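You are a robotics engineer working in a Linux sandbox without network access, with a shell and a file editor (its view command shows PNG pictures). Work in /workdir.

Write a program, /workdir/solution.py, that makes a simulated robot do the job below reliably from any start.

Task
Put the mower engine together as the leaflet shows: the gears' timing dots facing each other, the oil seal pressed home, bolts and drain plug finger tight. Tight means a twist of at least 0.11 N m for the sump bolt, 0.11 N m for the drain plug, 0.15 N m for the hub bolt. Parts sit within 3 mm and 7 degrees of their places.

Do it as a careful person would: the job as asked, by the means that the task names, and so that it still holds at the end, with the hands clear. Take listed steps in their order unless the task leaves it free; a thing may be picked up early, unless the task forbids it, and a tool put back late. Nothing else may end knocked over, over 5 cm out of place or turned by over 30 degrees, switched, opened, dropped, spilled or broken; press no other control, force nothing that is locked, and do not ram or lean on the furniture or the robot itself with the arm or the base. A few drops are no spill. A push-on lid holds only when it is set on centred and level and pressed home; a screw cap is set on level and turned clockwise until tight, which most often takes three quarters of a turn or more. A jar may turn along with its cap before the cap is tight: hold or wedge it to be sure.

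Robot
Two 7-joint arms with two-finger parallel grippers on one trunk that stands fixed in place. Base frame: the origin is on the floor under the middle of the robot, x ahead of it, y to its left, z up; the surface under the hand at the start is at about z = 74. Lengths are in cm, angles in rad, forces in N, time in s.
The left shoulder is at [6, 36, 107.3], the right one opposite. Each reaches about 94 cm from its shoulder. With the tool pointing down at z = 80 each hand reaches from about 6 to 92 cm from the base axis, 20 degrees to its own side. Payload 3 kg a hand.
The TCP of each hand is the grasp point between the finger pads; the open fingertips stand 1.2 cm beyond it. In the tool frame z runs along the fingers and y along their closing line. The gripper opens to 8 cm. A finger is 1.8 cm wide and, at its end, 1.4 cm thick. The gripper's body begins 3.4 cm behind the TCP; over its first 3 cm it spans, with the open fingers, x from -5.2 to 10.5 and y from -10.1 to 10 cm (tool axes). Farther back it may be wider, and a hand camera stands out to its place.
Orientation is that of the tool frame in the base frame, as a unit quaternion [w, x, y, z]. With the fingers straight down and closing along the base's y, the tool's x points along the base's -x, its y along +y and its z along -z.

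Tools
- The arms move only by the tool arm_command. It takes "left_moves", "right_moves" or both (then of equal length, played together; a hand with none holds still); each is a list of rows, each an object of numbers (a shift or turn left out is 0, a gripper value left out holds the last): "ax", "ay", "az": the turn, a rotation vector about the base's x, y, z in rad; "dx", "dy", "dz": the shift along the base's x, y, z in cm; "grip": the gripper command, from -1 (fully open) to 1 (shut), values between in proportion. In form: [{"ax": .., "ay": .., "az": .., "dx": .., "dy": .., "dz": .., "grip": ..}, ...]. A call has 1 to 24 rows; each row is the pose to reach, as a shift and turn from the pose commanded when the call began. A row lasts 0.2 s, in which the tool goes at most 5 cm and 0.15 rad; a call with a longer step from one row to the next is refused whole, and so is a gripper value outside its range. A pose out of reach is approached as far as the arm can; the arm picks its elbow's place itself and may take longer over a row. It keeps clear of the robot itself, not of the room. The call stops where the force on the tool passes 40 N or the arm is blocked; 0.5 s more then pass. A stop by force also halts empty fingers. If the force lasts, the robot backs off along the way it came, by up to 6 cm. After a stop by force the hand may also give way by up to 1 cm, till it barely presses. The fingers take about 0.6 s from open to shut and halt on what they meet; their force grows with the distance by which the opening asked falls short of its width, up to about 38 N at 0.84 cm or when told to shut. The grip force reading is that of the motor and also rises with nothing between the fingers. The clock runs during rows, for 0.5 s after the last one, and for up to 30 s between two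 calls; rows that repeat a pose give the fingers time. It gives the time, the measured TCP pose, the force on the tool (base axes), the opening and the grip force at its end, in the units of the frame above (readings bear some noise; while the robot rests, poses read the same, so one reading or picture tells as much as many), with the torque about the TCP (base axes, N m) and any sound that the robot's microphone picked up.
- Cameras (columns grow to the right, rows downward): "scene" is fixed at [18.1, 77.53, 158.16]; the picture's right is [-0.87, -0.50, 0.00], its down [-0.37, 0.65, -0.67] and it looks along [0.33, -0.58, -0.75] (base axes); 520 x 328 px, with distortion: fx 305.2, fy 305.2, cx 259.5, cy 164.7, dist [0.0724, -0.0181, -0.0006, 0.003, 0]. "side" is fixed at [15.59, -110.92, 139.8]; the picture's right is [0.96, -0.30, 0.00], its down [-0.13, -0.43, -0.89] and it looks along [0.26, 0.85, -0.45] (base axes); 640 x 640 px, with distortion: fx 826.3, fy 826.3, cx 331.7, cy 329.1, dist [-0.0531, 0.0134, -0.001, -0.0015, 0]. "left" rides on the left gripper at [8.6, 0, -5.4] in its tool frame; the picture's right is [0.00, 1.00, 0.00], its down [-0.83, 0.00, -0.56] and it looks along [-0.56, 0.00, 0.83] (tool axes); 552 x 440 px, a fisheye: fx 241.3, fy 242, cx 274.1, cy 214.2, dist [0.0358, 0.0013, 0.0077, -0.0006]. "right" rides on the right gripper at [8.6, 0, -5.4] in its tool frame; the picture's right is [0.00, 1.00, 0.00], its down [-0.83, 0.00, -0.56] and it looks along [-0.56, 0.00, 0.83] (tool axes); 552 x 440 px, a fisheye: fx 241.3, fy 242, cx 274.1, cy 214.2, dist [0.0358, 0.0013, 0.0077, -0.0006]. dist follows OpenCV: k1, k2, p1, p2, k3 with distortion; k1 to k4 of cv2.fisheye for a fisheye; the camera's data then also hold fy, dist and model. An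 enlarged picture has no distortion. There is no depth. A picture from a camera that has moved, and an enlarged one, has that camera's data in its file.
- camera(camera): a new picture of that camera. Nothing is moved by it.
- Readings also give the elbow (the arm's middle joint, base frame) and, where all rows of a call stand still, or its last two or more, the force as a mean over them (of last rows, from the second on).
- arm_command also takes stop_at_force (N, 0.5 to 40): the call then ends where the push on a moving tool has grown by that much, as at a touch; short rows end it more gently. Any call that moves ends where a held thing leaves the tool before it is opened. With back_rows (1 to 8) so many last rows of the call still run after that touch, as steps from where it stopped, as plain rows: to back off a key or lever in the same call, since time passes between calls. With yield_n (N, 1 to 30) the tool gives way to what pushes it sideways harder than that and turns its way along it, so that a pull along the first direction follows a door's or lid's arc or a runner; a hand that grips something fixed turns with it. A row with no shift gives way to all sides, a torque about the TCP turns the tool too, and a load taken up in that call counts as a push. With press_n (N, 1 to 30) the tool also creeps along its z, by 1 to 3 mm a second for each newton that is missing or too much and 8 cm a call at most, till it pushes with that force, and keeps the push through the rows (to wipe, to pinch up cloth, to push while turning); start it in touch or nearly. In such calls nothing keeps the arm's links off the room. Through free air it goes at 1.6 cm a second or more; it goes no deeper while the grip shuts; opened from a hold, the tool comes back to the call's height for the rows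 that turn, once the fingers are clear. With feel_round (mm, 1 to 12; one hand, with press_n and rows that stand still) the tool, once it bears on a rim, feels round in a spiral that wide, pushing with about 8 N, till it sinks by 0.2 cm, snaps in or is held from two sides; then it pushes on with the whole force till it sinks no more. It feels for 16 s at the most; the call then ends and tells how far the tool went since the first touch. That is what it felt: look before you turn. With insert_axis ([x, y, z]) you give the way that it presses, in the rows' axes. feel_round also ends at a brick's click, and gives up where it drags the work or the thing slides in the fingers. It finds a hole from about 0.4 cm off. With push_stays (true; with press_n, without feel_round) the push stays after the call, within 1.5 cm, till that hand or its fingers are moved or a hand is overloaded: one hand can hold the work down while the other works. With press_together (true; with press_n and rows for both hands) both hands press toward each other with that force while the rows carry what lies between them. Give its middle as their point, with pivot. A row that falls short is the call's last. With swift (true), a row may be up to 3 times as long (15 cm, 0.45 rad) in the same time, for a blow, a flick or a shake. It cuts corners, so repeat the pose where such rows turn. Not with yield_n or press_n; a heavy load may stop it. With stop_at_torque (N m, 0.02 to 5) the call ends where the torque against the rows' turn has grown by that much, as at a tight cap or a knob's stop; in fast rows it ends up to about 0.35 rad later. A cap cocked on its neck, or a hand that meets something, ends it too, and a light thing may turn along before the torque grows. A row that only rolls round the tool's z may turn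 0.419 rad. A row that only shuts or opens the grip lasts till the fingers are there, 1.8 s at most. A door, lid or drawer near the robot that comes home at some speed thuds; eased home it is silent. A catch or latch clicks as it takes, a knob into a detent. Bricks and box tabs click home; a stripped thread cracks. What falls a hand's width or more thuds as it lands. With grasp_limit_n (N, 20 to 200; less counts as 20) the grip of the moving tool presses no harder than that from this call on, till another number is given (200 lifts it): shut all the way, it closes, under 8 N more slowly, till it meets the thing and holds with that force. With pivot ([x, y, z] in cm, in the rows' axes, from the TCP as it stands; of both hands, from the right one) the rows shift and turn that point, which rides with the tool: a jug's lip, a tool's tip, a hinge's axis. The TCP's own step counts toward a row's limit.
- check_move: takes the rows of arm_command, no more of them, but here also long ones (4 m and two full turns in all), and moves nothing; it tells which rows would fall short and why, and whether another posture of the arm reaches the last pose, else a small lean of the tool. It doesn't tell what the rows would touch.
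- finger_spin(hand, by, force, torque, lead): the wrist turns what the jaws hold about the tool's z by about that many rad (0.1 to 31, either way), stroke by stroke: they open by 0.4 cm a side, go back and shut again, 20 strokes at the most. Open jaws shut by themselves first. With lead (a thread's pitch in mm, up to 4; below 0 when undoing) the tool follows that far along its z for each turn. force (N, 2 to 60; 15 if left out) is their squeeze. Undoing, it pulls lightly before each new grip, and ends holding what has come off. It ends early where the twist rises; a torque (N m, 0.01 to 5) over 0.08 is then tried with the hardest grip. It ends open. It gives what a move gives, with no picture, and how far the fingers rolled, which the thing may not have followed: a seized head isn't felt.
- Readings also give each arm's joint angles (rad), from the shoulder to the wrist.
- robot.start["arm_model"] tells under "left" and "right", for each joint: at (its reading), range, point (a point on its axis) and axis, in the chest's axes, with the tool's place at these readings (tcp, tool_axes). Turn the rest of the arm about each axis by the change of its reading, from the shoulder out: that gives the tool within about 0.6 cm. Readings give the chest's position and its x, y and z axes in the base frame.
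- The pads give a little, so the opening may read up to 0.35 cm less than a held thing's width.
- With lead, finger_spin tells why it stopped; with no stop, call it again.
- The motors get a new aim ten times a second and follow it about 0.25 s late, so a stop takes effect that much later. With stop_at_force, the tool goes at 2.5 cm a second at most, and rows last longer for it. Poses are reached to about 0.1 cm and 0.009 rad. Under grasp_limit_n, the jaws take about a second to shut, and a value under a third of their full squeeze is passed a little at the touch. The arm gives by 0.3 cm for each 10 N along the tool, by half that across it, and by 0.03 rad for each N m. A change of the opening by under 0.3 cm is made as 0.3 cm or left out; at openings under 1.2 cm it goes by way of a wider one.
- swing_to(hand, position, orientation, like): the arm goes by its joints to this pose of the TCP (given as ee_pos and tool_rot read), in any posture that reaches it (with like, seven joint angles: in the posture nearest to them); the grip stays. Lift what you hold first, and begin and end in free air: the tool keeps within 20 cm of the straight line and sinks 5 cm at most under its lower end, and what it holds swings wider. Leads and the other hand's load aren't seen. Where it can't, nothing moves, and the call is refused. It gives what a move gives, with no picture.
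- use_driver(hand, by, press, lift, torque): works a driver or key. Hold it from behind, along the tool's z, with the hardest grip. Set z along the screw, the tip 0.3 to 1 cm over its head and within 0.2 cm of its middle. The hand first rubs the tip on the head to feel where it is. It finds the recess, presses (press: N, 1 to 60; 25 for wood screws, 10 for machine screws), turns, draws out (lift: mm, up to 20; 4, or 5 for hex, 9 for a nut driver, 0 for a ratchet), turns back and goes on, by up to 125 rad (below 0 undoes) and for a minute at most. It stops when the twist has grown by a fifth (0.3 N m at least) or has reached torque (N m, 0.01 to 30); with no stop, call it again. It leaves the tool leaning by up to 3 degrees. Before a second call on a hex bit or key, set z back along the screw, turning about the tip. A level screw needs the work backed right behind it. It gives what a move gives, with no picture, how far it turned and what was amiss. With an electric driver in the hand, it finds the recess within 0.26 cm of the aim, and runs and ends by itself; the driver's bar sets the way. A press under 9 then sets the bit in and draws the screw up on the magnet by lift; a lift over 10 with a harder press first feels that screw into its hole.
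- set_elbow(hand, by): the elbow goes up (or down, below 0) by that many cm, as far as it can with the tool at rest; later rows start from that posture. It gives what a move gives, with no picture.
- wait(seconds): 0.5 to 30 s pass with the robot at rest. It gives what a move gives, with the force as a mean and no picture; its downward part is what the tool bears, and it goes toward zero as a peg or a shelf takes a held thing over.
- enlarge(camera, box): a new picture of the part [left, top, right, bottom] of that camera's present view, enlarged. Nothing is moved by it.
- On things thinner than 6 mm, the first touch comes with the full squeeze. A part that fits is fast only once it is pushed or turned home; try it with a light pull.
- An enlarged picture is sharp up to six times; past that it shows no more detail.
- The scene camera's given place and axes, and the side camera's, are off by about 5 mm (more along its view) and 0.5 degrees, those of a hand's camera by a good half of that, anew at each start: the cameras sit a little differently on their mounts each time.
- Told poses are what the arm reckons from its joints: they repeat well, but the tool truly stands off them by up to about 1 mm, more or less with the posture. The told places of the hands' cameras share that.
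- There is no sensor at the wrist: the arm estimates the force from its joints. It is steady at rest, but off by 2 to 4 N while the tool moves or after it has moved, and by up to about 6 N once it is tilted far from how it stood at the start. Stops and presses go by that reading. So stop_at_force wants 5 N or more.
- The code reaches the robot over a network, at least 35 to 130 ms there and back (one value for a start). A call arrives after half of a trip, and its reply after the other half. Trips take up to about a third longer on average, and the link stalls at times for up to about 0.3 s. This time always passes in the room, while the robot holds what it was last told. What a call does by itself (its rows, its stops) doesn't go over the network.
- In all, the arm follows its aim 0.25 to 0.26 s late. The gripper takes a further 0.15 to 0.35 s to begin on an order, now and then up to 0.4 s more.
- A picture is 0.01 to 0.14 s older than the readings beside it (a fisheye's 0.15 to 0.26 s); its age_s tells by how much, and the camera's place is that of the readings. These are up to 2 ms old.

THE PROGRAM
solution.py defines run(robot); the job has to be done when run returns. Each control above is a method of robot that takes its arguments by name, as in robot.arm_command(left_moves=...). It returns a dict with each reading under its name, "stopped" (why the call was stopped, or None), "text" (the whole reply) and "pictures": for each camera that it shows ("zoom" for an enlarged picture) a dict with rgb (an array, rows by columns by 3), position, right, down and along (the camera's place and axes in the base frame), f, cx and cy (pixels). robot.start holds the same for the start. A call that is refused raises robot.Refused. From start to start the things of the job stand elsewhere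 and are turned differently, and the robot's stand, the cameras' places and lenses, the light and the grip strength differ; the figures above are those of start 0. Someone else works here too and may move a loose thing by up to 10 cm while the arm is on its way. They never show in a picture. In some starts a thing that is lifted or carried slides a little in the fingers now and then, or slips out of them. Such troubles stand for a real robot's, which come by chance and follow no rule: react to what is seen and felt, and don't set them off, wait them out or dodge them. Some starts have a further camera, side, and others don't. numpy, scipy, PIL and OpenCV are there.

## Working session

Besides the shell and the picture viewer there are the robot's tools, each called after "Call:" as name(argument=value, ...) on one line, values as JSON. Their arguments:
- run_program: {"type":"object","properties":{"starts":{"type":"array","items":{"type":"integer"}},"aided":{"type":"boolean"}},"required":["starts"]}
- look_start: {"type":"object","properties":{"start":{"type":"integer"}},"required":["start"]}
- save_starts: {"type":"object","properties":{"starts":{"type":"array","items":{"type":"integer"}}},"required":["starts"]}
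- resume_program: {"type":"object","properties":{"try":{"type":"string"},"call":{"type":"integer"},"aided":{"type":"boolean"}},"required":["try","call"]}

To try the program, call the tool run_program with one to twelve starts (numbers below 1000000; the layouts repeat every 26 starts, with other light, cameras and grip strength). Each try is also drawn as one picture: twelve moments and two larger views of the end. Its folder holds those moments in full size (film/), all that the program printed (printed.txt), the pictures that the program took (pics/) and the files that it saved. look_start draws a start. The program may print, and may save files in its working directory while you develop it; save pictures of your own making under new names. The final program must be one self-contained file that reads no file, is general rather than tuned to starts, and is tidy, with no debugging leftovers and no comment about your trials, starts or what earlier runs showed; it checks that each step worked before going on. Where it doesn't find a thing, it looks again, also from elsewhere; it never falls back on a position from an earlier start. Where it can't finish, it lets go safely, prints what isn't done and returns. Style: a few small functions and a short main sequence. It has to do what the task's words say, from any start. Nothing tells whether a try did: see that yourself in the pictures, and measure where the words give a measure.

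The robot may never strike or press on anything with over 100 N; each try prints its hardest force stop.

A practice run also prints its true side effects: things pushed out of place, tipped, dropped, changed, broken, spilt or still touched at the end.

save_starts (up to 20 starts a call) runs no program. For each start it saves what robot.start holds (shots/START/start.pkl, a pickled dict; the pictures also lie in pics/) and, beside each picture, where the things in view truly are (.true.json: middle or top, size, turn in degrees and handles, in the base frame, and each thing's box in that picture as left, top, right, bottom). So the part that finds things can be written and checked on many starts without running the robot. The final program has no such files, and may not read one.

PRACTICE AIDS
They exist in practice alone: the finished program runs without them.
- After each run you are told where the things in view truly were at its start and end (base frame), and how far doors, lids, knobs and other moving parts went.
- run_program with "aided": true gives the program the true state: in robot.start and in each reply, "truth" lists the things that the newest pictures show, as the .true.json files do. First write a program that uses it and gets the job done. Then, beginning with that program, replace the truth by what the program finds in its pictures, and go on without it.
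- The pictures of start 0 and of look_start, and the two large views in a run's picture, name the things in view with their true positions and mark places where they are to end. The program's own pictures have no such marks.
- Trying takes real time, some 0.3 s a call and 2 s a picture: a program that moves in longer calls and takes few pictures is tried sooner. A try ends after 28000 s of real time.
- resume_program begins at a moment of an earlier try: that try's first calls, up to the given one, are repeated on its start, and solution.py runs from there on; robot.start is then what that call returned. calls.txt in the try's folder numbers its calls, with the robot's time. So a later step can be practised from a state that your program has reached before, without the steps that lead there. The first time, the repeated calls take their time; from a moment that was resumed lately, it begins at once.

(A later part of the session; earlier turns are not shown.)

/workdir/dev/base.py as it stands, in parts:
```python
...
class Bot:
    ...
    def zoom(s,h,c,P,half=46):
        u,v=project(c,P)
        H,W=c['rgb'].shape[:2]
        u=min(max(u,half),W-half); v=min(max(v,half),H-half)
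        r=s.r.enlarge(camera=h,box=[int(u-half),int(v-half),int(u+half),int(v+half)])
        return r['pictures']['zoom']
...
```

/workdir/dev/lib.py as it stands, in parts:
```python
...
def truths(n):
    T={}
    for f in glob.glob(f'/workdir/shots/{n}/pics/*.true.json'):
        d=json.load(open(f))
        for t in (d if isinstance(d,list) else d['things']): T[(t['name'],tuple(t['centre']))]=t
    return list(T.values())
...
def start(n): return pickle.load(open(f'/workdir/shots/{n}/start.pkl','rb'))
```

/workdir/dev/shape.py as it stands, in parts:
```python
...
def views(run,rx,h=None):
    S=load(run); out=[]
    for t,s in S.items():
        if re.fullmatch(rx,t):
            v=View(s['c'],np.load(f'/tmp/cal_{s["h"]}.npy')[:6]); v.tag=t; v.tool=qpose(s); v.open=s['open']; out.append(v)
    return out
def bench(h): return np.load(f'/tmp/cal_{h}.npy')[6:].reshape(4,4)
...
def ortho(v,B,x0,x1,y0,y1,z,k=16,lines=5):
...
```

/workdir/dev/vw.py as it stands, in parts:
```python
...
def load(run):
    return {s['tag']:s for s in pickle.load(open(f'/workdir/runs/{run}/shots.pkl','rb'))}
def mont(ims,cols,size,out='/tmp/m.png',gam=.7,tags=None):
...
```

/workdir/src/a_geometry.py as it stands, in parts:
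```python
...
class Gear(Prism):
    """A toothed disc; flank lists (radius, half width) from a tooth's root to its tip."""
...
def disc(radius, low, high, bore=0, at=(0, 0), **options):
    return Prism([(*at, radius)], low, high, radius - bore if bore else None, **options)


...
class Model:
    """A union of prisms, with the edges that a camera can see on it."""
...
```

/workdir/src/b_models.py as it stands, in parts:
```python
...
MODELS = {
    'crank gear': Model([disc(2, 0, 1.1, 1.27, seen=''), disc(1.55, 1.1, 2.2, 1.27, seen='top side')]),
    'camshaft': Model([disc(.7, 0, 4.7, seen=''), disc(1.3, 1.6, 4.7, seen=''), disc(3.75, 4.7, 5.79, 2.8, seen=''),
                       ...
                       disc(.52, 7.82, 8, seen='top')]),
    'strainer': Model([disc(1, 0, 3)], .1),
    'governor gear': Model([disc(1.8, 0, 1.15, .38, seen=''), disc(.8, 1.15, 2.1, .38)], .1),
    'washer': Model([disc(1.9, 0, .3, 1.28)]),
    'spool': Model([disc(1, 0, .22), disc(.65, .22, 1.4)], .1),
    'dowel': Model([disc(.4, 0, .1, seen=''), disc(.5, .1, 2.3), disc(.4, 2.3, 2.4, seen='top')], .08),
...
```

View /workdir/start0/pics/000_scene.png

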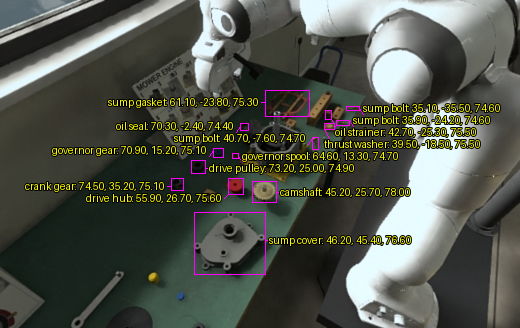

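View /workdir/start0/pics/000_left.png

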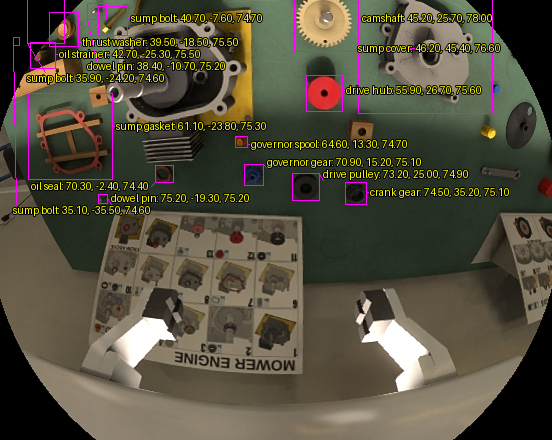

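View /workdir/start0/pics/000_right.png

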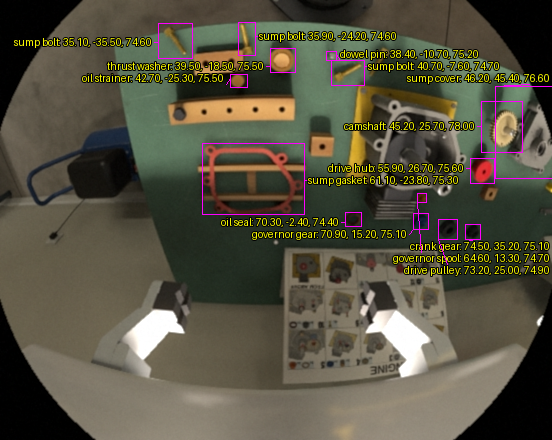

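View /workdir/start0/pics/000_side.png

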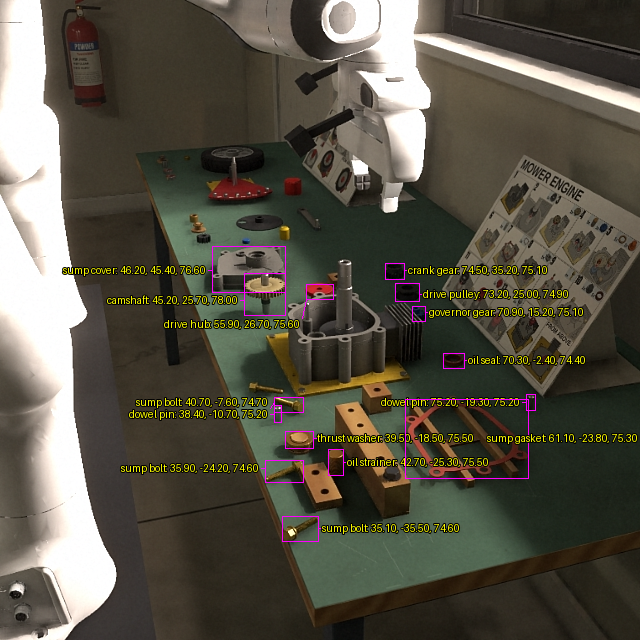

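```bash
cd /workdir && cat solution.py dev/vw.py dev/shape.py; ls runs/010_start0 shots/0 shots/0/pics; cat runs/010_start0/printed.txt | tail -40
```

```text
import numpy as np, cv2, pickle, math
from scipy.spatial.transform import Rotation as Rot
DOWN=np.diag([-1.,1.,-1.])
def rz(a): return Rot.from_rotvec([0,0,a]).as_matrix()
def rv(v): return Rot.from_rotvec(v).as_matrix()
def qmat(q): return Rot.from_quat([q[1],q[2],q[3],q[0]]).as_matrix()
def project(c,P):
    P=np.asarray(P,float); d=P-c['position']
    x,y,z=d@c['right'],d@c['down'],d@c['along']
    m=c.get('model')
    if m=='fisheye':
        r=np.hypot(x,y); t=np.arctan2(r,z); k=c['dist']
        td=t*(1+k[0]*t**2+k[1]*t**4+k[2]*t**6+k[3]*t**8); s=td/np.maximum(r,1e-9)
        a,b=x*s,y*s
    else:
        a,b=x/z,y/z
        if m=='radial':
            k=c['dist']; r2=a*a+b*b; g=1+k[0]*r2+k[1]*r2**2+k[4]*r2**3
            a,b=a*g+2*k[2]*a*b+k[3]*(r2+2*a*a), b*g+k[2]*(r2+2*b*b)+2*k[3]*a*b
    return np.stack([c['f']*a+c['cx'],c.get('fy',c['f'])*b+c['cy']],-1)
def notes(r):
    return [l for l in r['text'].split('\n') if not l.startswith(('left_','right_','t:','chest','stops so')) and 'joints allow' not in l]
class Bot:
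    def __init__(s,robot):
        s.r=robot; s.take(robot.start if "left_ee_pos" in robot.start else robot.wait(seconds=.5))
    def take(s,r):
        s.last=r
        s.p={h:np.array(r[h+'_ee_pos']) for h in('left','right')}
        s.R={h:qmat(r[h+'_tool_rot']) for h in('left','right')}
        return r
    def rel(s,h,d,w=(0,0,0),grip=None,step=4.,hold=0,say=False,**kw):
        d=np.array(d,float); w=np.array(w,float)
        n=max(1,math.ceil(max(np.linalg.norm(d)/step,np.linalg.norm(w)/.14)))
        k=0
        while k<n:
            m=min(24-hold,n-k)
            rows=[dict(zip(('dx','dy','dz','ax','ay','az'),map(float,np.r_[d,w]*i/n))) for i in list(range(1,m+1))+[m]*hold]
            if grip is not None:
                for r in rows: r['grip']=grip
            r=s.take(s.r.arm_command(**{h+'_moves':rows},**kw)); k+=m
            extra=notes(r)
            if extra or say: print('  >',h,r['t'],s.p[h],r[h+'_wrist_force'],r[h+'_ft_torque'],r[h+'_opening'],r[h+'_grasp_force'],extra)
            if r['stopped']: break
        return r
    def move(s,h,p=None,R=None,fine=0,**kw):
        p=s.p[h] if p is None else np.array(p,float); R=s.R[h] if R is None else R
        for i in range(1+fine):
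            d=p-s.p[h]; w=Rot.from_matrix(R@s.R[h].T).as_rotvec()
            if i and np.linalg.norm(d)<.025 and np.linalg.norm(w)<.003: break
            pass
            r=s.rel(h,d,w,**kw)
        return r
    def grip(s,h,w,**kw): return s.rel(h,[0,0,0],grip=float(np.clip(1-w/4,-1,1)),**kw)
    def truth(s,name):
        r=s.last if s.last.get('truth') else s.r.camera(camera='scene')
        print('TRUTH',[(t['name'],t['centre'],t['yaw'],t['tilt']) for t in r.get('truth',[]) if name.rstrip('0123456789') in t['name']])
    def cam(s,h): return s.r.camera(camera=h)['pictures'][h]
    def zoom(s,h,c,P,half=46):
        u,v=project(c,P)
        H,W=c['rgb'].shape[:2]
        u=min(max(u,half),W-half); v=min(max(v,half),H-half)
        r=s.r.enlarge(camera=h,box=[int(u-half),int(v-half),int(u+half),int(v+half)])
        return r['pictures']['zoom']
CAM=np.array([8.6,0,-5.4]); ALONG=np.array([-0.5625,0,0.8268])
SHOTS=[]
def rec(b,h,c,tag):
    SHOTS.append(dict(c=c,h=h,tag=tag,p=np.array(b.last[h+'_ee_pos']),q=np.array(b.last[h+'_tool_rot']),j=np.array(b.last[h+'_joint angles']),cp=b.p[h].copy(),cR=b.R[h].copy(),open=b.last[h+'_opening']))
def dump(): pickle.dump(SHOTS,open('shots.pkl','wb'))
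def shot(b,h,tag,zs=()):
    c=b.cam(h); rec(b,h,c,tag+'_full')
    for i,(P,half) in enumerate(zs):
        rec(b,h,b.zoom(h,c,P,half),f'{tag}_{i}')
    return c
def ori(yaw,tilt=0,roll=0): return rz(yaw)@rv([0,tilt,0])@rv([roll,0,0])@DOWN
def aim(P,R,d,off=0.):
    a=rv([0,-off,0])@ALONG
    return np.array(P,float)-R@(d*a+CAM)
C0=np.array([53.02,2.81,74.])
def tr(b,name,cam='scene'):
    r=b.r.camera(camera=cam)
    return [t for t in r.get('truth',[]) if name in t['name']]
D=math.radians
def yaw_of(R): return math.atan2(-R[0,1],R[1,1])
def go(b,h,p,yaw,tilt=0,grip=None):
    """unwrapped yaw in about [-3.9,1.7]"""
    y0=yaw_of(b.R[h]); az=math.atan2(b.p[h][1]-(36 if h=='left' else -36),b.p[h][0]-6)
    q7=b.last[h+'_joint angles'][6]; y0+=2*math.pi*round((q7+az-y0)/(2*math.pi))
    if abs(yaw-y0)>2.8: b.move(h,(b.p[h]+p)/2,ori((yaw+y0)/2))
    b.move(h,p,ori(yaw,tilt),grip=grip)
def pick(b,h,P,z,yaw,w,tag,half=60,tilt=0,up=25,**kw):
    P=np.array([P[0],P[1],74.]); R=ori(yaw,tilt)
    b.move(h,[b.p[h][0],b.p[h][1],max(b.p[h][2],99)]); go(b,h,P+[0,0,25],yaw,tilt,grip=1-w/4)
    b.move(h,P+[0,0,max(z+4,9)],R); b.move(h,P+[0,0,z+2],R,stop_at_force=8); shot(b,h,tag+'_pre',[(P+[0,0,z-1],half)])
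    b.move(h,P+[0,0,z],R,fine=1,stop_at_force=8); b.grip(h,0,say=True,**kw)
    b.rel(h,[0,0,2],step=.7)
    b.move(h,P+[0,0,up],R); shot(b,h,tag+'_held',[(b.p[h]+[0,0,-1],half)])
def put(b,h,xy,z0,z1,yaw,w,tag,half=60,f=7,tilt=0,push=0,up=25):
    P=C0+[xy[0],xy[1],0]; R=ori(yaw,tilt)
    go(b,h,P+[0,0,up],yaw,tilt); b.move(h,P+[0,0,z0],R,fine=1,stop_at_force=8); shot(b,h,tag+'_over',[(b.p[h]+[0,0,-2],half)]); b.truth(tag)
    b.rel(h,[0,0,z1-z0],step=.4,stop_at_force=f,say=True); b.truth(tag)
    if push:
        for k in push: b.rel(h,[0,0,-1.5],step=.15,stop_at_force=k,say=True); b.truth(tag)
    shot(b,h,tag+'_down',[(b.p[h]+[0,0,-1],half)])
    b.grip(h,w,say=True); b.rel(h,[0,0,5]); shot(b,h,tag+'_after',[(P+[0,0,z1],half)]); b.truth(tag)
    b.move(h,P+[0,0,25],R)
def run(robot):
    b=Bot(robot); L,h='left','right'
    E=C0+[0,2,8]
    for k,(yaw,tilt,d,off) in enumerate([(0,.55,28,0),(-1,.2,28,0),(-2.4,.2,27,.2),(1.0,.2,27,.1),(2.0,.3,27,.2)]):
        R=ori(yaw,tilt); p=aim(E,R,d,off); p[2]=max(p[2],98); go(b,h,p,yaw,tilt)
        shot(b,h,f'case{k}',[(E,105)])
    parts=dict(plug=[49.5,-35.5,78.5],seal=[70.3,-2.4,74.4],bolt=[40.7,-7.6,74.7],gask=[61.1,-23.8,75.3],racks=[44,-26,76],leaf=[85,2,85])
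    for n,P in parts.items():
        for i,(yaw,tilt,d,off) in enumerate([(0,.3,19,.3),(1.0,-.2,21,0),(-1.57,-.2,21,0)]):
            big=n in('gask','racks','leaf')
            if big: d+=10
            if n=='seal': yaw,tilt=[(0,.55),(2.4,.1),(-2.2,.1)][i]
            R=ori(yaw,tilt); p=aim(P,R,d,off); p[2]=max(p[2],86)
            if n=='leaf': yaw,tilt=0,-.4; p=np.array([[60,-25,108],[60,0,108],[66,-10,100]][i])
            b.move(h,[b.p[h][0],b.p[h][1],100]); go(b,h,np.array([p[0],p[1],100]),yaw,tilt); b.move(h,p,stop_at_force=9)
            shot(b,h,f'{n}{i}',[(P,125 if big else 46)])
    # press dowels
    for xy,yaw in (([-1.92,-6.31],D(-55)),([-.87,11.05],D(0))):
        P=C0+[xy[0],xy[1],0]
        b.move(h,[b.p[h][0],b.p[h][1],100]); go(b,h,P+[0,0,25],yaw if xy[1]<0 else D(90),grip=1); b.move(h,P+[0,0,12],fine=1,stop_at_force=8)
        b.rel(h,[0,0,-3],step=.3,stop_at_force=6,say=True)
        for f in (15,30): b.rel(h,[0,0,0],hold=8,press_n=f,say=True); b.truth('dowel')
        b.rel(h,[0,0,-.6],step=.1,say=True); b.truth('dowel')
        b.rel(h,[0,0,4])
    # gasket
    G=np.array([62.7,-26.17]); g=np.array([-7.92,3.4])
    pick(b,h,G+g,2.1,D(90),3,'gasket',130,tilt=-.3,up=27); b.truth('gasket')
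    put(b,h,g,11.5,8.9,D(90),2,'gasket',130,tilt=-.3,up=27)
    go(b,h,np.array([45,-35,104]),0)
    h='left'
    pick(b,h,[47.38,42.8],5.6,D(-10),6.5,'cover',130,up=27); b.truth('cover')
    put(b,h,[0,0],24,14.9,D(0),6,'cover',130,up=27)
    b.truth('')
    dump()
import sys,pickle,numpy as np,cv2,re
def load(run):
    return {s['tag']:s for s in pickle.load(open(f'/workdir/runs/{run}/shots.pkl','rb'))}
def mont(ims,cols,size,out='/tmp/m.png',gam=.7,tags=None):
    o=[]
    for i,m in enumerate(ims):
        s=size/max(m.shape[:2]); m=cv2.resize(m,None,fx=s,fy=s,interpolation=cv2.INTER_AREA if s<1 else cv2.INTER_CUBIC)
        m=(255*(np.clip(m,0,255)/255.)**gam).astype('uint8')
        if tags: cv2.putText(m,str(tags[i]),(3,14),0,.5,(255,255,0),1)
        o.append(m)
    h=max(m.shape[0] for m in o); w=max(m.shape[1] for m in o)
    W=np.zeros((h*((len(o)+cols-1)//cols),w*cols,3),'uint8')
    for i,m in enumerate(o): W[i//cols*h:i//cols*h+m.shape[0],i%cols*w:i%cols*w+m.shape[1]]=m
    cv2.imwrite(out,W[...,::-1])
if __name__=='__main__':
    S=load(sys.argv[1]); tags=[t for t in S if re.fullmatch(sys.argv[4],t)]
    mont([S[t]['c']['rgb'] for t in tags],int(sys.argv[2]),int(sys.argv[3]),tags=tags,out=sys.argv[5] if len(sys.argv)>5 else '/tmp/m.png')
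from lib import *
from scipy.spatial import cKDTree
def views(run,rx,h=None):
    S=load(run); out=[]
    for t,s in S.items():
        if re.fullmatch(rx,t):
            v=View(s['c'],np.load(f'/tmp/cal_{s["h"]}.npy')[:6]); v.tag=t; v.tool=qpose(s); v.open=s['open']; out.append(v)
    return out
def bench(h): return np.load(f'/tmp/cal_{h}.npy')[6:].reshape(4,4)
def shapefit(build,p0,V,T,slack,reach=(.3,.2,.12,.08,.05,.05),screens=(),fixed=()):
    """build(dict)->Model; fits the dict's numbers and the pose together"""
    keys=[k for k in p0 if k not in fixed]; p=dict(p0); slack=np.array(slack,float); fr=np.flatnonzero(slack)
    for R in reach:
        M=build(p); rows=[]
        for v in V:
            P,n,_=v.model_edges(M,T,screens)
            if len(P)<3: continue
            px=v.pixels(P); sc=v.scale(T[:3,3]); w=max(2,R*sc); off,ok=v.match(px,n,w)
            rows.append((v,P[ok],n[ok],px[ok],off[ok],.3*w))
        J=[]
        for k in keys:
            M2=build({**p,k:p[k]+.02}); col=[]
            for v,P,n,px,off,s in rows:
                P2=v.model_edges(M2,T,screens)[0]
                if not len(P) or not len(P2): col.append(np.zeros(len(P))); continue
                d,i=cKDTree(P2).query(P)
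                col.append(np.where(d<.08,((v.pixels(P2[i])-px)*n).sum(1),0)/.02/s)
            J.append(np.concatenate(col))
        for k in fr:
            e=np.zeros(6); e[k]=1e-3; T2=shifted(turned(T,e[3:],T[:3,3]),e[:3])
            J.append(np.concatenate([((v.pixels(carry(T2@inv(T),P))-px)*n).sum(1)/1e-3/s for v,P,n,px,off,s in rows]))
        J=np.array(J).T; r=-np.concatenate([o/s for *_,o,s in rows]); d=np.zeros(J.shape[1])
        pri=np.diag(np.r_[np.full(len(keys),1/.1**2),1/slack[fr]**2])
        for _ in range(8):
            w=1/(1+(r+J@d)**2)**1.5; H=(J.T*w)@J+pri; d=-np.linalg.solve(H,(J.T*w)@r)
        for k,x in zip(keys,d): p[k]+=x
        e=np.zeros(6); e[fr]=d[len(keys):]; T=shifted(turned(T,e[3:],T[:3,3]),e[:3])
    sd=np.sqrt(np.diag(np.linalg.inv(H)))
    print({k:round(float(p[k]),3) for k in p},'weak:',[k for k,s in zip(keys,sd) if s>.015],show(T))
    return p,T
def ortho(v,B,x0,x1,y0,y1,z,k=16,lines=5):
    xs=np.arange(x1,x0,-1/k); ys=np.arange(y1,y0,-1/k)
    P=np.stack([*np.meshgrid(xs,ys,indexing='ij'),np.full((len(xs),len(ys)),z)],-1)
    im=cv2.remap(v.rgb,v.pixels(carry(B,P)).astype('f4'),None,cv2.INTER_CUBIC)
    if lines:
        for x in range(int(np.ceil(x0/lines))*lines,int(x1),lines): r=int((x1-x)*k); im[r,::3]=255; cv2.putText(im,str(x),(2,r-2),0,.45,(255,255,0),1)
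        for y in range(int(np.ceil(y0/lines))*lines,int(y1),lines): c=int((y1-y)*k); im[::3,c]=255; cv2.putText(im,str(y),(c+2,12),0,.45,(255,255,0),1)
    return im
runs/010_start0:
calls.txt
film
film.png
pics
printed.txt
shots.pkl
solution.py

shots/0:
pics
start.pkl

shots/0/pics:
000_left.json
000_left.png
000_left.true.json
000_right.json
000_right.png
000_right.true.json
000_scene.json
000_scene.png
000_scene.true.json
000_side.json
000_side.png
000_side.true.json
  > right 477.4 [52.24 13.88 83.4 ] [-1.9, 1.2, 14.1] [-0.42, 0.38, 0.03] 0.02 1.7 []
TRUTH [('dowel pin', [75.2, -19.3, 75.2], -74.0, 0), ('dowel pin', [52.6, -8.2, 74.5], -34.0, 90)]
  > right 479.7 [52.26 13.88 83.4 ] [-3.8, -1.5, 30.2] [-0.38, 0.67, 0.03] 0.05 2.5 []
TRUTH [('dowel pin', [75.2, -19.3, 75.2], -74.0, 0), ('dowel pin', [52.6, -8.2, 74.5], -34.0, 90)]
  > right 481.5 [52.36 13.91 83.39] [0.5, -0.8, 4.3] [-0.09, 0.34, -0.07] 0.0 0.1 ['stopped in row 6 (right hand): the force on the tool passed its limit at 42 N (the readings are from after the stop); the commanded pose is now the measured one']
TRUTH [('dowel pin', [75.2, -19.3, 75.2], -74.0, 0), ('dowel pin', [52.6, -8.2, 74.5], -34.0, 90)]
  > right 483.2 [52.3  13.92 92.21] [1.9, 2.1, 0.1] [-0.41, 0.29, -0.22] 0.0 0.0 ['right hand out of reach, approached as far as the arm can: row 2 (row 2: joint 7 at its end (1 is at the shoulder); short by 2.9 cm and 0.0 rad)']
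  > right 484.5 [52.31 13.93 92.22] [1.7, 2.0, 0.0] [-0.4, 0.27, -0.23] 3.0 0.1 ['right hand out of reach, approached as far as the arm can: row 1 (row 1: joint 7 at its end (1 is at the shoulder); short by 1.9 cm and 0.14 rad)']
  > right 485.3 [52.31 13.93 92.22] [2.0, 2.2, -0.1] [-0.41, 0.29, -0.23] 3.0 0.1 ['right hand out of reach, approached as far as the arm can: row 1 (row 1: joint 7 at its end (1 is at the shoulder); short by 1.9 cm and 0.14 rad)']
  > right 486.1 [52.31 13.93 92.22] [1.9, 1.9, 0.3] [-0.37, 0.28, -0.24] 3.0 0.1 ['right hand out of reach, approached as far as the arm can: row 1 (row 1: joint 7 at its end (1 is at the shoulder); short by 2.0 cm and 0.14 rad)']
  > right 487.1 [52.31 13.93 92.22] [1.7, 2.0, 0.2] [-0.39, 0.25, -0.22] 3.0 0.0 ['right hand out of reach, approached as far as the arm can: row 1 (row 1: joint 7 at its end (1 is at the shoulder); short by 2.0 cm and 0.14 rad)']
  > right 487.9 [52.31 13.93 92.22] [1.8, 2.1, 0.1] [-0.4, 0.27, -0.23] 3.0 0.0 ['right hand out of reach, approached as far as the arm can: row 1 (row 1: joint 7 at its end (1 is at the shoulder); short by 2.0 cm and 0.14 rad)']
  > right 489.0 [52.31 13.93 92.22] [1.8, 2.1, 0.2] [-0.39, 0.27, -0.22] 0.0 29.6 []
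  > right 490.2 [52.28 13.85 93.51] [3.3, 0.7, 1.0] [-0.16, 0.48, -0.11] 0.0 29.4 ['right hand out of reach, approached as far as the arm can: row 3 (row 3: joint 7 at its end (1 is at the shoulder); short by 0.7 cm and 0.0 rad)']
  > right 491.0 [52.28 13.84 93.52] [3.3, 0.8, 1.1] [-0.17, 0.48, -0.11] 0.0 29.6 ['right hand out of reach, approached as far as the arm can: row 1 (row 1: joint 7 at its end (1 is at the shoulder); short by 1.9 cm and 0.14 rad)']
TRUTH [('sump gasket', [61.1, -23.8, 75.3], -90.0, 0)]
  > right 491.9 [52.28 13.84 93.51] [3.3, 0.7, 1.1] [-0.17, 0.48, -0.11] 0.0 29.3 ['right hand out of reach, approached as far as the arm can: row 1 (row 1: joint 7 at its end (1 is at the shoulder); short by 0.6 cm and 0.14 rad)']
  > right 492.7 [52.28 13.84 93.52] [3.4, 0.7, 1.1] [-0.17, 0.49, -0.13] 0.0 29.5 ['right hand out of reach, approached as far as the arm can: row 1 (row 1: joint 7 at its end (1 is at the shoulder); short by 0.7 cm and 0.14 rad)']
  > right 493.5 [52.28 13.84 93.51] [3.3, 0.9, 0.9] [-0.19, 0.47, -0.12] 0.0 30.2 ['right hand out of reach, approached as far as the arm can: row 1 (row 1: joint 7 at its end (1 is at the shoulder); short by 0.7 cm and 0.14 rad)']
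TRUTH [('sump gasket', [61.1, -23.8, 75.3], -90.0, 0)]
  > right 495.6 [52.35 13.82 90.92] [1.8, 0.3, 0.5] [-0.03, 0.29, -0.13] 0.0 29.4 []
TRUTH [('sump gasket', [61.1, -23.8, 75.3], -90.0, 0)]
  > right 497.0 [52.35 13.82 90.93] [2.0, 0.3, 0.5] [-0.03, 0.31, -0.13] 1.99 0.2 []
  > right 497.9 [52.31 13.8  94.57] [1.5, 1.6, 0.9] [-0.06, 0.35, -0.07] 1.99 0.0 ['right hand out of reach, approached as far as the arm can: row 2 (row 2: joint 7 at its end (1 is at the shoulder); short by 1.4 cm and 0.0 rad)']
TRUTH [('sump gasket', [61.1, -23.8, 75.3], -90.0, 0)]
  > right 498.9 [52.33 13.78 94.56] [1.5, 1.5, 0.9] [-0.05, 0.34, -0.07] 1.99 0.0 ['right hand out of reach, approached as far as the arm can: row 1 (row 1: joint 7 at its end (1 is at the shoulder); short by 0.6 cm and 0.14 rad)']
  > right 499.6 [52.28 13.65 94.58] [0.9, 0.7, 1.3] [-0.18, 0.07, 0.06] 1.99 0.0 ['right hand out of reach, approached as far as the arm can: row 1 (row 1: joint 7 at its end (1 is at the shoulder); short by 3.7 cm and 0.087 rad)']
  > left 508.9 [47.35 42.76 79.61] [-2.7, 0.9, -0.6] [0.26, -0.29, -0.1] 4.39 38.0 []
TRUTH [('sump cover', [46.3, 45.4, 97.8], -100.0, 4)]
  > left 513.3 [ 49.12  31.16 101.  ] [-1.2, 1.1, -6.6] [-0.28, -0.26, -0.02] 4.39 37.7 ['left hand out of reach, approached as far as the arm can: row 4 (row 4: the arm would meet the other arm; short by 2.9 cm and 0.017 rad)']
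  > left 514.1 [ 49.11  31.2  101.01] [-1.3, 1.1, -6.6] [-0.29, -0.26, -0.02] 4.39 37.9 ['left hand out of reach, approached as far as the arm can: row 1 (row 1: the arm would meet the other arm; short by 3.6 cm and 0.017 rad)']
  > left 514.9 [ 49.11  31.2  101.01] [-1.3, 1.1, -6.6] [-0.28, -0.27, -0.02] 4.39 37.7 ['left hand out of reach, approached as far as the arm can: row 1 (row 1: the arm would meet the other arm; short by 3.6 cm and 0.017 rad)']
TRUTH [('sump cover', [48.0, 33.7, 97.9], -98.0, 4)]
  > left 518.0 [49.11 31.17 97.15] [0.4, 2.4, -5.0] [-0.24, 0.05, -0.07] 4.39 38.3 ["stopped in row 12 (left hand): the force on the tool changed by as much as was asked (hand on the other arm); the commanded pose now lies on the row's line, as far along as the tool got"]
TRUTH [('sump cover', [48.0, 33.7, 94.0], -98.0, 4)]
  > left 519.4 [49.12 31.17 97.19] [-0.3, 0.4, -0.3] [-0.08, -0.01, -0.09] 6.0 0.0 ['heard: thud']
  > left 520.3 [ 49.04  31.14 100.52] [-0.5, 1.1, -1.4] [-0.05, -0.06, 0.03] 6.0 0.0 ['left hand out of reach, approached as far as the arm can: row 2 (row 2: the arm would meet the other arm; short by 1.6 cm and 0.0 rad)']
TRUTH [('sump cover', [46.5, 32.2, 76.6], -103.0, 0)]
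  > left 521.3 [ 49.06  31.14 100.51] [-0.4, 1.0, -1.4] [-0.03, -0.06, 0.03] 6.0 0.1 ['left hand out of reach, approached as far as the arm can: row 1 (row 1: the arm would meet the other arm; short by 3.6 cm and 0.017 rad)']
TRUTH [('crank gear', [53.0, 2.8, 82.1], -92.0, 0), ('camshaft', [53.0, 8.2, 80.4], -88.0, 0), ('governor gear', [48.0, 6.8, 82.1], 107.0, 0), ('governor spool', [64.6, 13.3, 74.7], 79.0, 0), ('oil strainer', [47.6, -0.7, 82.7], 149.0, 0), ('thrust washer', [53.0, 2.8, 83.3], -97.0, 0), ('dowel pin', [75.2, -19.3, 75.2], -74.0, 0), ('dowel pin', [52.6, -8.2, 74.5], -34.0, 90), ('sump gasket', [61.1, -23.8, 75.3], -90.0, 0), ('sump cover', [46.5, 32.2, 76.6], -103.0, 0), ('drive pulley', [73.2, 25.0, 74.9], 44.0, 0), ('drive hub', [56.5, 26.8, 75.6], -144.0, 0), ('oil seal', [70.3, -2.4, 74.4], -92.0, 0), ('sump bolt', [35.9, -24.2, 74.6], -108.0, 83), ('sump bolt', [35.1, -35.5, 74.6], -31.0, 83), ('sump bolt', [40.7, -7.6, 74.7], 27.0, 83)]
```

```bash
cd /workdir && python3 - <<'E'
import sys; sys.path.insert(0,'dev')
from vw import *
for r in ['005_start0','006_start0','007_start0','009_start0','010_start0']:
    try: print(r, ' '.join(t for t in load(r) if not t.endswith('full')))
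    except Exception as e: print(r,e)
E
ls runs/003_start0/pics runs/004_start0/pics | head -80
```

```text
005_start0 case0_0 case0_1 case0_2 case0_3 case0_4 case1_0 case1_1 case1_2 case1_3 case1_4 case2_0 case2_1 case2_2 case2_3 case2_4 case3_0 case3_1 case3_2 case3_3 case3_4 case4_0 case4_1 case4_2 case4_3 case4_4 case5_0 case5_1 case5_2 case5_3 case5_4 case6_0 case6_1 case6_2 case6_3 case6_4 case7_0 case7_1 case7_2 case7_3 case7_4 case8_0 case8_1 case8_2 case8_3 case8_4 case9_0 case9_1 case9_2 case9_3 case9_4 case10_0 case10_1 case10_2 case10_3 case10_4 case11_0 case11_1 case11_2 case11_3 case11_4 gov0_0 gov1_0 gov2_0 spool0_0 spool1_0 spool2_0 pulley0_0 pulley1_0 pulley2_0 crank0_0 crank1_0 crank2_0 hub0_0 hub1_0 hub2_0 cam0_0 cam1_0 cam2_0 cover0_0 cover1_0 cover2_0 fing-1_-1 fing-1_1 fing0_-1 fing0_1 fing0.6_-1 fing0.6_1 fing1_-1 fing1_1 other0_0 other0_1 other1_0 other1_1 other2_0 other2_1 other3_0 other3_1 other4_0 other4_1
006_start0 fleft8_0 fleft8_1 fleft4_0 fleft4_1 fleft2_0 fleft0_0 fright8_0 fright8_1 fright4_0 fright4_1 fright2_0 fright0_0 other0_0 other0_1 other1_0 other1_1 other2_0 other2_1 other3_0 other3_1 pre_0 pre2_0 held_0 over_0 down_0 after_0
007_start0 cam_pre_0 cam_held_0 cam_over_0 cam_down_0 cam_after_0 governor gear_pre_0 governor gear_held_0 governor gear_over_0 governor gear_down_0 governor gear_after_0 spool_pre_0 spool_held_0 spool_over_0 spool_down_0 spool_after_0 strainer_pre_0 strainer_held_0 strainer_over_0 strainer_down_0 strainer_after_0 washer_pre_0 washer_held_0 washer_over_0 washer_down_0 washer_after_0 dowel_pre_0 dowel_held_0 dowel_over_0 dowel_down_0 dowel_after_0 dowel2_pre_0 dowel2_held_0 dowel2_over_0 dowel2_down_0 dowel2_after_0
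009_start0 cam_pre_0 cam_held_0 cam_over_0 cam_down_0 cam_after_0 governor gear_pre_0 governor gear_held_0 governor gear_over_0 governor gear_down_0 governor gear_after_0 spool_pre_0 spool_held_0 spool_over_0 spool_down_0 spool_after_0 strainer_pre_0 strainer_held_0 strainer_over_0 strainer_down_0 strainer_after_0 washer_pre_0 washer_held_0 washer_over_0 washer_down_0 washer_after_0 dowel_pre_0 dowel_held_0 dowel_over_0 dowel_down_0 dowel_after_0 dowel2_pre_0 dowel2_held_0 dowel2_over_0 dowel2_down_0 dowel2_after_0
010_start0 case0_0 case1_0 case2_0 case3_0 case4_0 plug0_0 plug1_0 plug2_0 seal0_0 seal1_0 seal2_0 bolt0_0 bolt1_0 bolt2_0 gask0_0 gask1_0 gask2_0 racks0_0 racks1_0 racks2_0 leaf0_0 leaf1_0 leaf2_0 gasket_pre_0 gasket_held_0 gasket_over_0 gasket_down_0 gasket_after_0 cover_pre_0 cover_held_0 cover_over_0 cover_down_0 cover_after_0
runs/003_start0/pics:
000_left.json
000_left.png
000_right.json
000_right.png
000_scene.json
000_scene.png
000_side.json
000_side.png
001_zoom.json
001_zoom.png
002_zoom.json
002_zoom.png
004_left.json
004_left.png
005_zoom.json
005_zoom.png
006_zoom.json
006_zoom.png
007_zoom.json
007_zoom.png
008_zoom.json
008_zoom.png

runs/004_start0/pics:
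000_left.json
000_left.png
000_right.json
000_right.png
000_scene.json
000_scene.png
000_side.json
000_side.png
003_left.json
003_left.png
004_zoom.json
004_zoom.png
005_zoom.json
005_zoom.png
006_zoom.json
006_zoom.png
007_zoom.json
007_zoom.png
008_zoom.json
008_zoom.png
009_zoom.json
009_zoom.png
010_zoom.json
010_zoom.png
011_zoom.json
011_zoom.png
012_zoom.json
012_zoom.png
013_zoom.json
013_zoom.png
014_zoom.json
014_zoom.png
015_zoom.json
015_zoom.png
019_left.json
019_left.png
020_zoom.json
020_zoom.png
022_left.json
022_left.png
023_zoom.json
023_zoom.png
025_left.json
025_left.png
026_zoom.json
026_zoom.png
029_left.json
029_left.png
030_zoom.json
030_zoom.png
034_right.json
034_right.png
035_zoom.json
035_zoom.png
037_right.json
```

```bash
cd /workdir && python3 dev/vw.py 010_start0 3 552 '(case0|case1|plug0|bolt0|racks0|gask0)_0' /tmp/m.png && python3 - <<'E'
import sys; sys.path.insert(0,'/workdir/dev')
from vw import *
import glob
fs=sorted(glob.glob('/workdir/runs/003_start0/pics/*zoom.png'))
mont([cv2.imread(f)[...,::-1] for f in fs],3,552,out='/tmp/m2.png',gam=.9)
E
```

```text
(no output)
```

View /tmp/m.png

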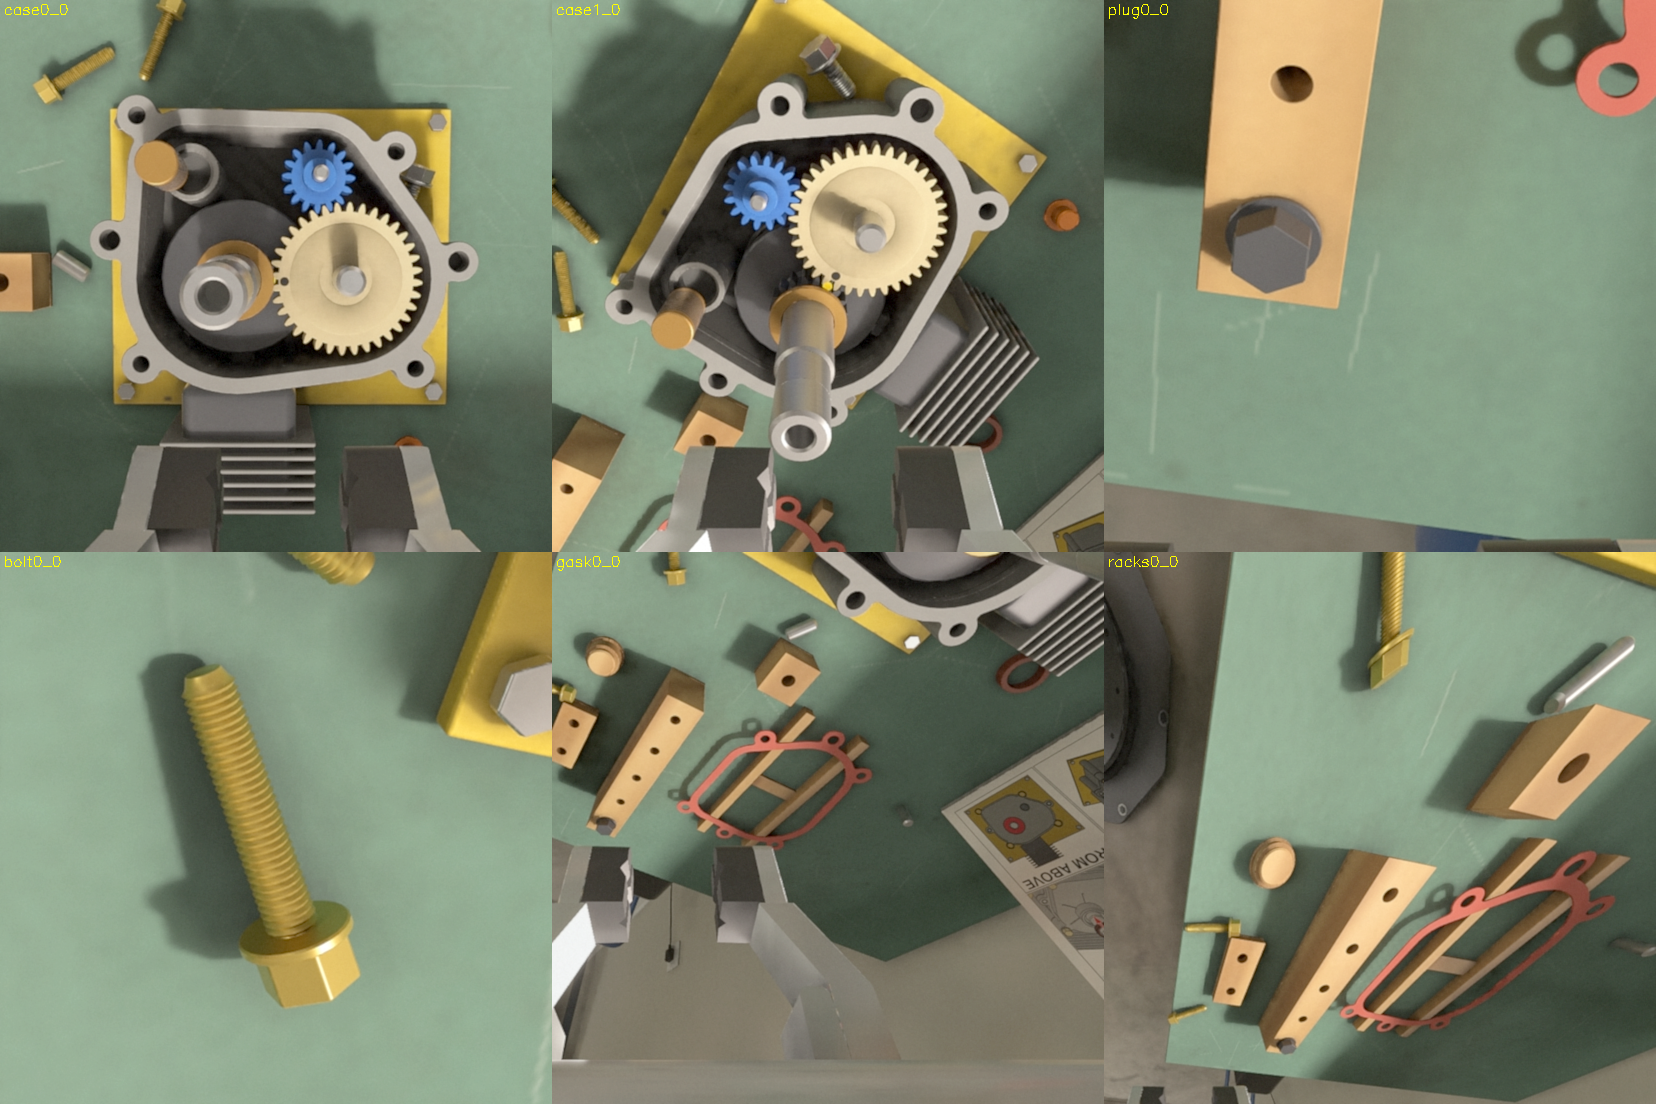

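View /tmp/m2.png

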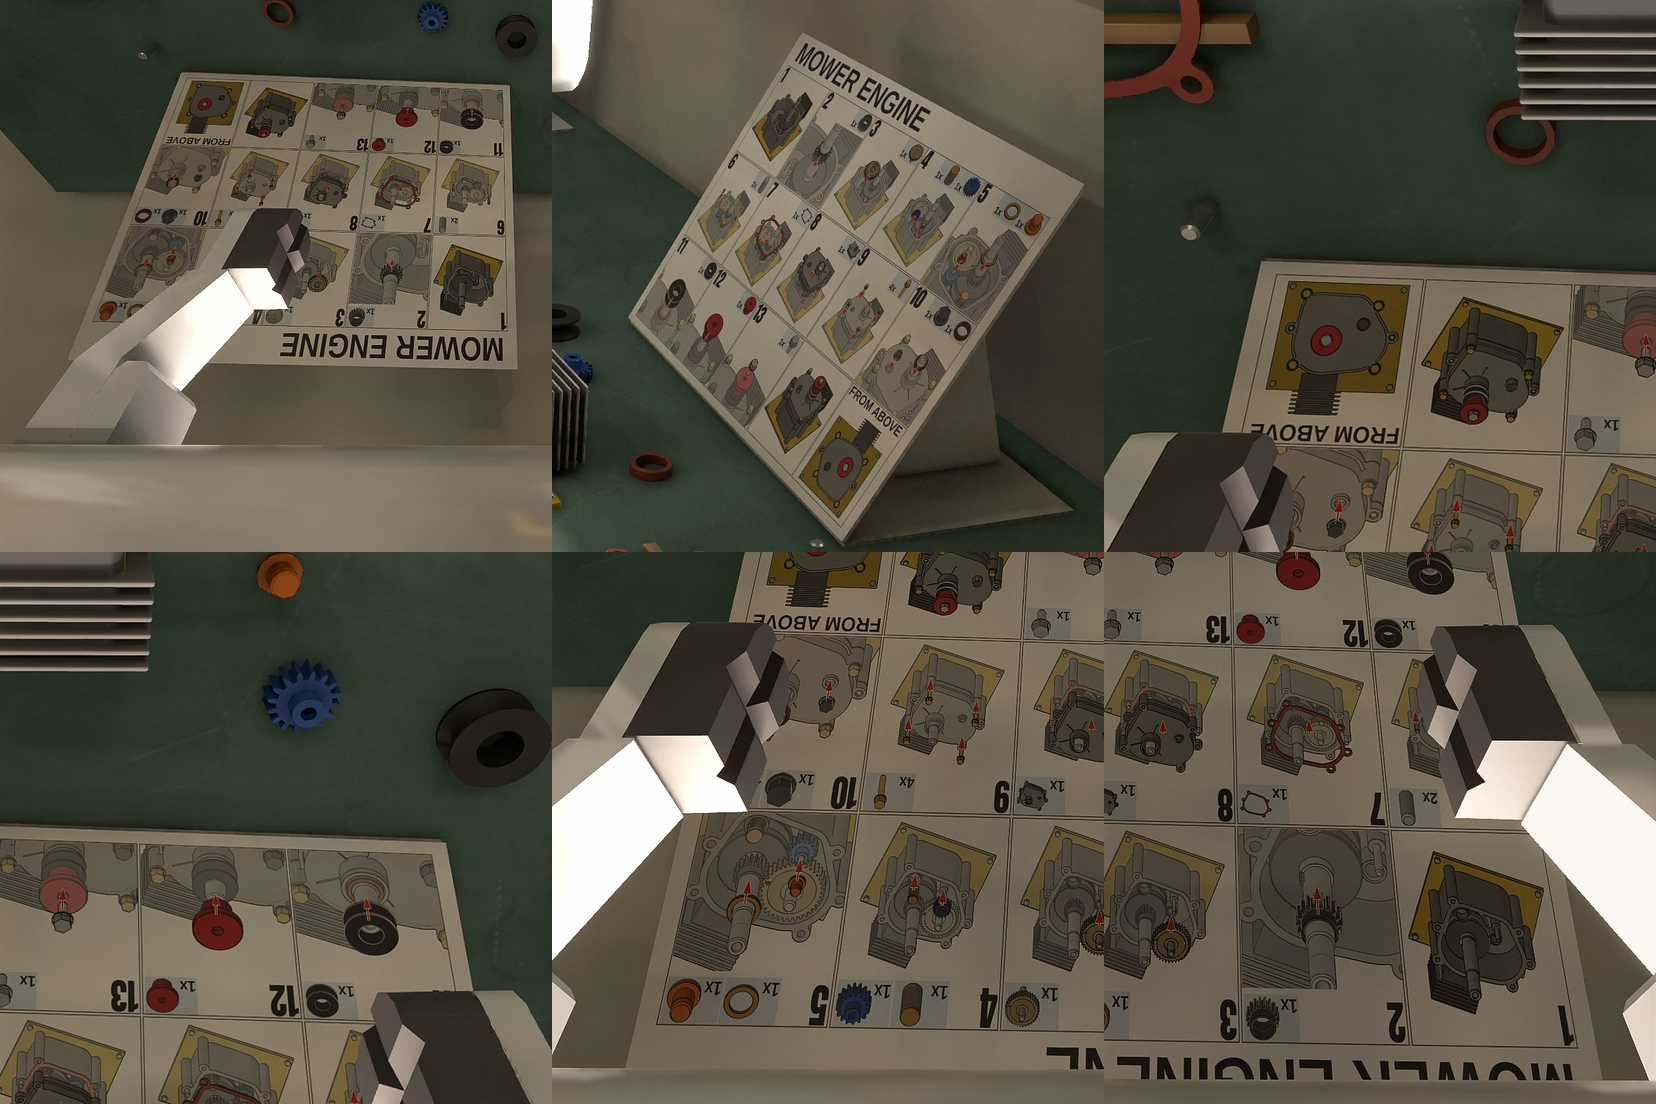

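```bash
cd /workdir && python3 - <<'E'
import re
s=open('src/b_models.py').read()
a=s.index("    'crank gear': Model"); b=s.index("    'strainer'")
s=s[:a]+"""    'crank gear': Model([Gear(18, rad(10), [(1.577, .164), (1.8, .134), (1.98, .06)], 0, 1.2),
                         disc(1.554, 1.2, 2.19, 1.267, seen='top side')]),
    'camshaft': Model([disc(.7, 0, 4.7, seen=''), disc(1.3, 1.6, 4.7, seen=''),
                       Gear(36, rad(5), [(3.33, .174), (3.6, .132), (3.767, .048)], 4.7, 5.8),
                       disc(.72, 5.8, 7.85, seen='top side'), disc(.525, 7.85, 8, seen='top')], .1),
"""+s[b:]
s=s.replace("""Model([disc(1.8, 0, 1.15, .38, seen=''), disc(.8, 1.15, 2.1, .38)], .1),""",
"""Model([Gear(16, 0, [(1.377, .152), (1.6, .119), (1.773, .057)], 0, 1.17),
                            disc(.796, 1.17, 2.05, .374)], .1),""")
s=s.replace("""Model([disc(1, 0, .22), disc(.65, .22, 1.4)], .1)""","""Model([disc(1, 0, .23), disc(.65, .23, 1.31), disc(.55, 1.31, 1.41, seen='top')], .1)""")
open('src/b_models.py','w').write(s)
E
python3 - <<'E'
import sys; sys.path.insert(0,'/workdir/dev')
from shape import *
for t in truths(0): print(t['name'],t['centre'],t.get('size'),t.get('yaw'),t.get('tilt'))
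print(start(0).keys())
V=views('010_start0','leaf._(0|full)'); B=bench('right')
ims=[ortho(v,B,10,50,-35,35,0,k=8) for v in V if v.tag.endswith('full')]
mont(ims,2,700,gam=.8)
E
cat runs/010_start0/calls.txt | head -20; ls runs/010_start0/pics | head; cat runs/010_start0/pics/$(ls runs/010_start0/pics | grep zoom.json | head -1)
```

```text
crank gear [74.5, 35.2, 75.1] [4.0, 3.9, 2.2] -44.0 0
camshaft [45.2, 25.7, 78.0] [7.5, 7.5, 8.0] 4.0 0
governor gear [70.9, 15.2, 75.1] [3.6, 3.6, 2.1] 104.0 0
governor spool [64.6, 13.3, 74.7] [2.0, 1.9, 1.4] 79.0 0
oil strainer [42.7, -25.3, 75.5] [2.0, 2.0, 3.0] -86.0 0
thrust washer [39.5, -18.5, 75.5] [3.8, 3.7, 0.3] -90.0 0
dowel pin [75.2, -19.3, 75.2] [1.0, 1.0, 2.4] -74.0 0
dowel pin [38.4, -10.7, 75.2] [1.0, 1.0, 2.4] 82.0 0
sump gasket [61.1, -23.8, 75.3] [19.4, 14.8, 0.2] -90.0 0
sump cover [46.2, 45.4, 76.6] [19.4, 14.8, 5.3] -100.0 0
drive pulley [73.2, 25.0, 74.9] [4.8, 4.8, 1.8] 44.0 0
drive hub [55.9, 26.7, 75.6] [5.2, 5.2, 3.2] -152.0 0
oil seal [70.3, -2.4, 74.4] [3.4, 3.3, 0.9] -92.0 0
sump bolt [35.9, -24.2, 74.6] [1.7, 1.7, 5.2] -108.0 83
sump bolt [35.1, -35.5, 74.6] [1.7, 1.7, 5.2] -31.0 83
sump bolt [40.7, -7.6, 74.7] [1.7, 1.7, 5.2] 27.0 83
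dict_keys(['stopped', 'text', 't', 'left_ee_pos', 'left_tool_rot', 'left_wrist_force', 'left_ft_torque', 'left_opening', 'left_grasp_force', 'left_joint angles', 'left_elbow', 'right_ee_pos', 'right_tool_rot', 'right_wrist_force', 'right_ft_torque', 'right_opening', 'right_grasp_force', 'right_joint angles', 'right_elbow', 'chest position', 'chest axes', 'pictures', 'arm_model'])
1 0.8 s arm_command
2 0.8 s camera
3 0.9 s enlarge
4 1.0 s enlarge
5 2.2 s arm_command
6 2.3 s camera
7 2.4 s enlarge
8 2.4 s enlarge
9 3.6 s arm_command
10 3.7 s camera
11 3.8 s enlarge
12 5.0 s arm_command
13 5.0 s camera
14 5.1 s enlarge
15 6.7 s arm_command
16 7.5 s arm_command
17 7.5 s camera
18 7.6 s enlarge
19 7.7 s enlarge
20 8.9 s arm_command
319_right.json
319_right.png
320_zoom.json
320_zoom.png
323_right.json
323_right.png
324_zoom.json
324_zoom.png
326_right.json
326_right.png
{"position": [51.61, 4.9, 109.91], "right": [-0.0008, 1.0, 0.0013], "down": [0.9989, 0.0007, 0.0478], "along": [0.0478, 0.0014, -0.9989], "f": 562.2, "cx": 279.1, "cy": 276.4, "age_s": 0.246}Traceback (most recent call last):
  File "<stdin>", line 6, in <module>
  File "/workdir/dev/shape.py", line 46, in ortho
    for x in range(int(np.ceil(x0/lines))*lines,int(x1),lines): r=int((x1-x)*k); im[r,::3]=255; cv2.putText(im,str(x),(2,r-2),0,.45,(255,255,0),1)
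                                                                                 ~~^^^^^^^
IndexError: index 320 is out of bounds for axis 0 with size 320
```

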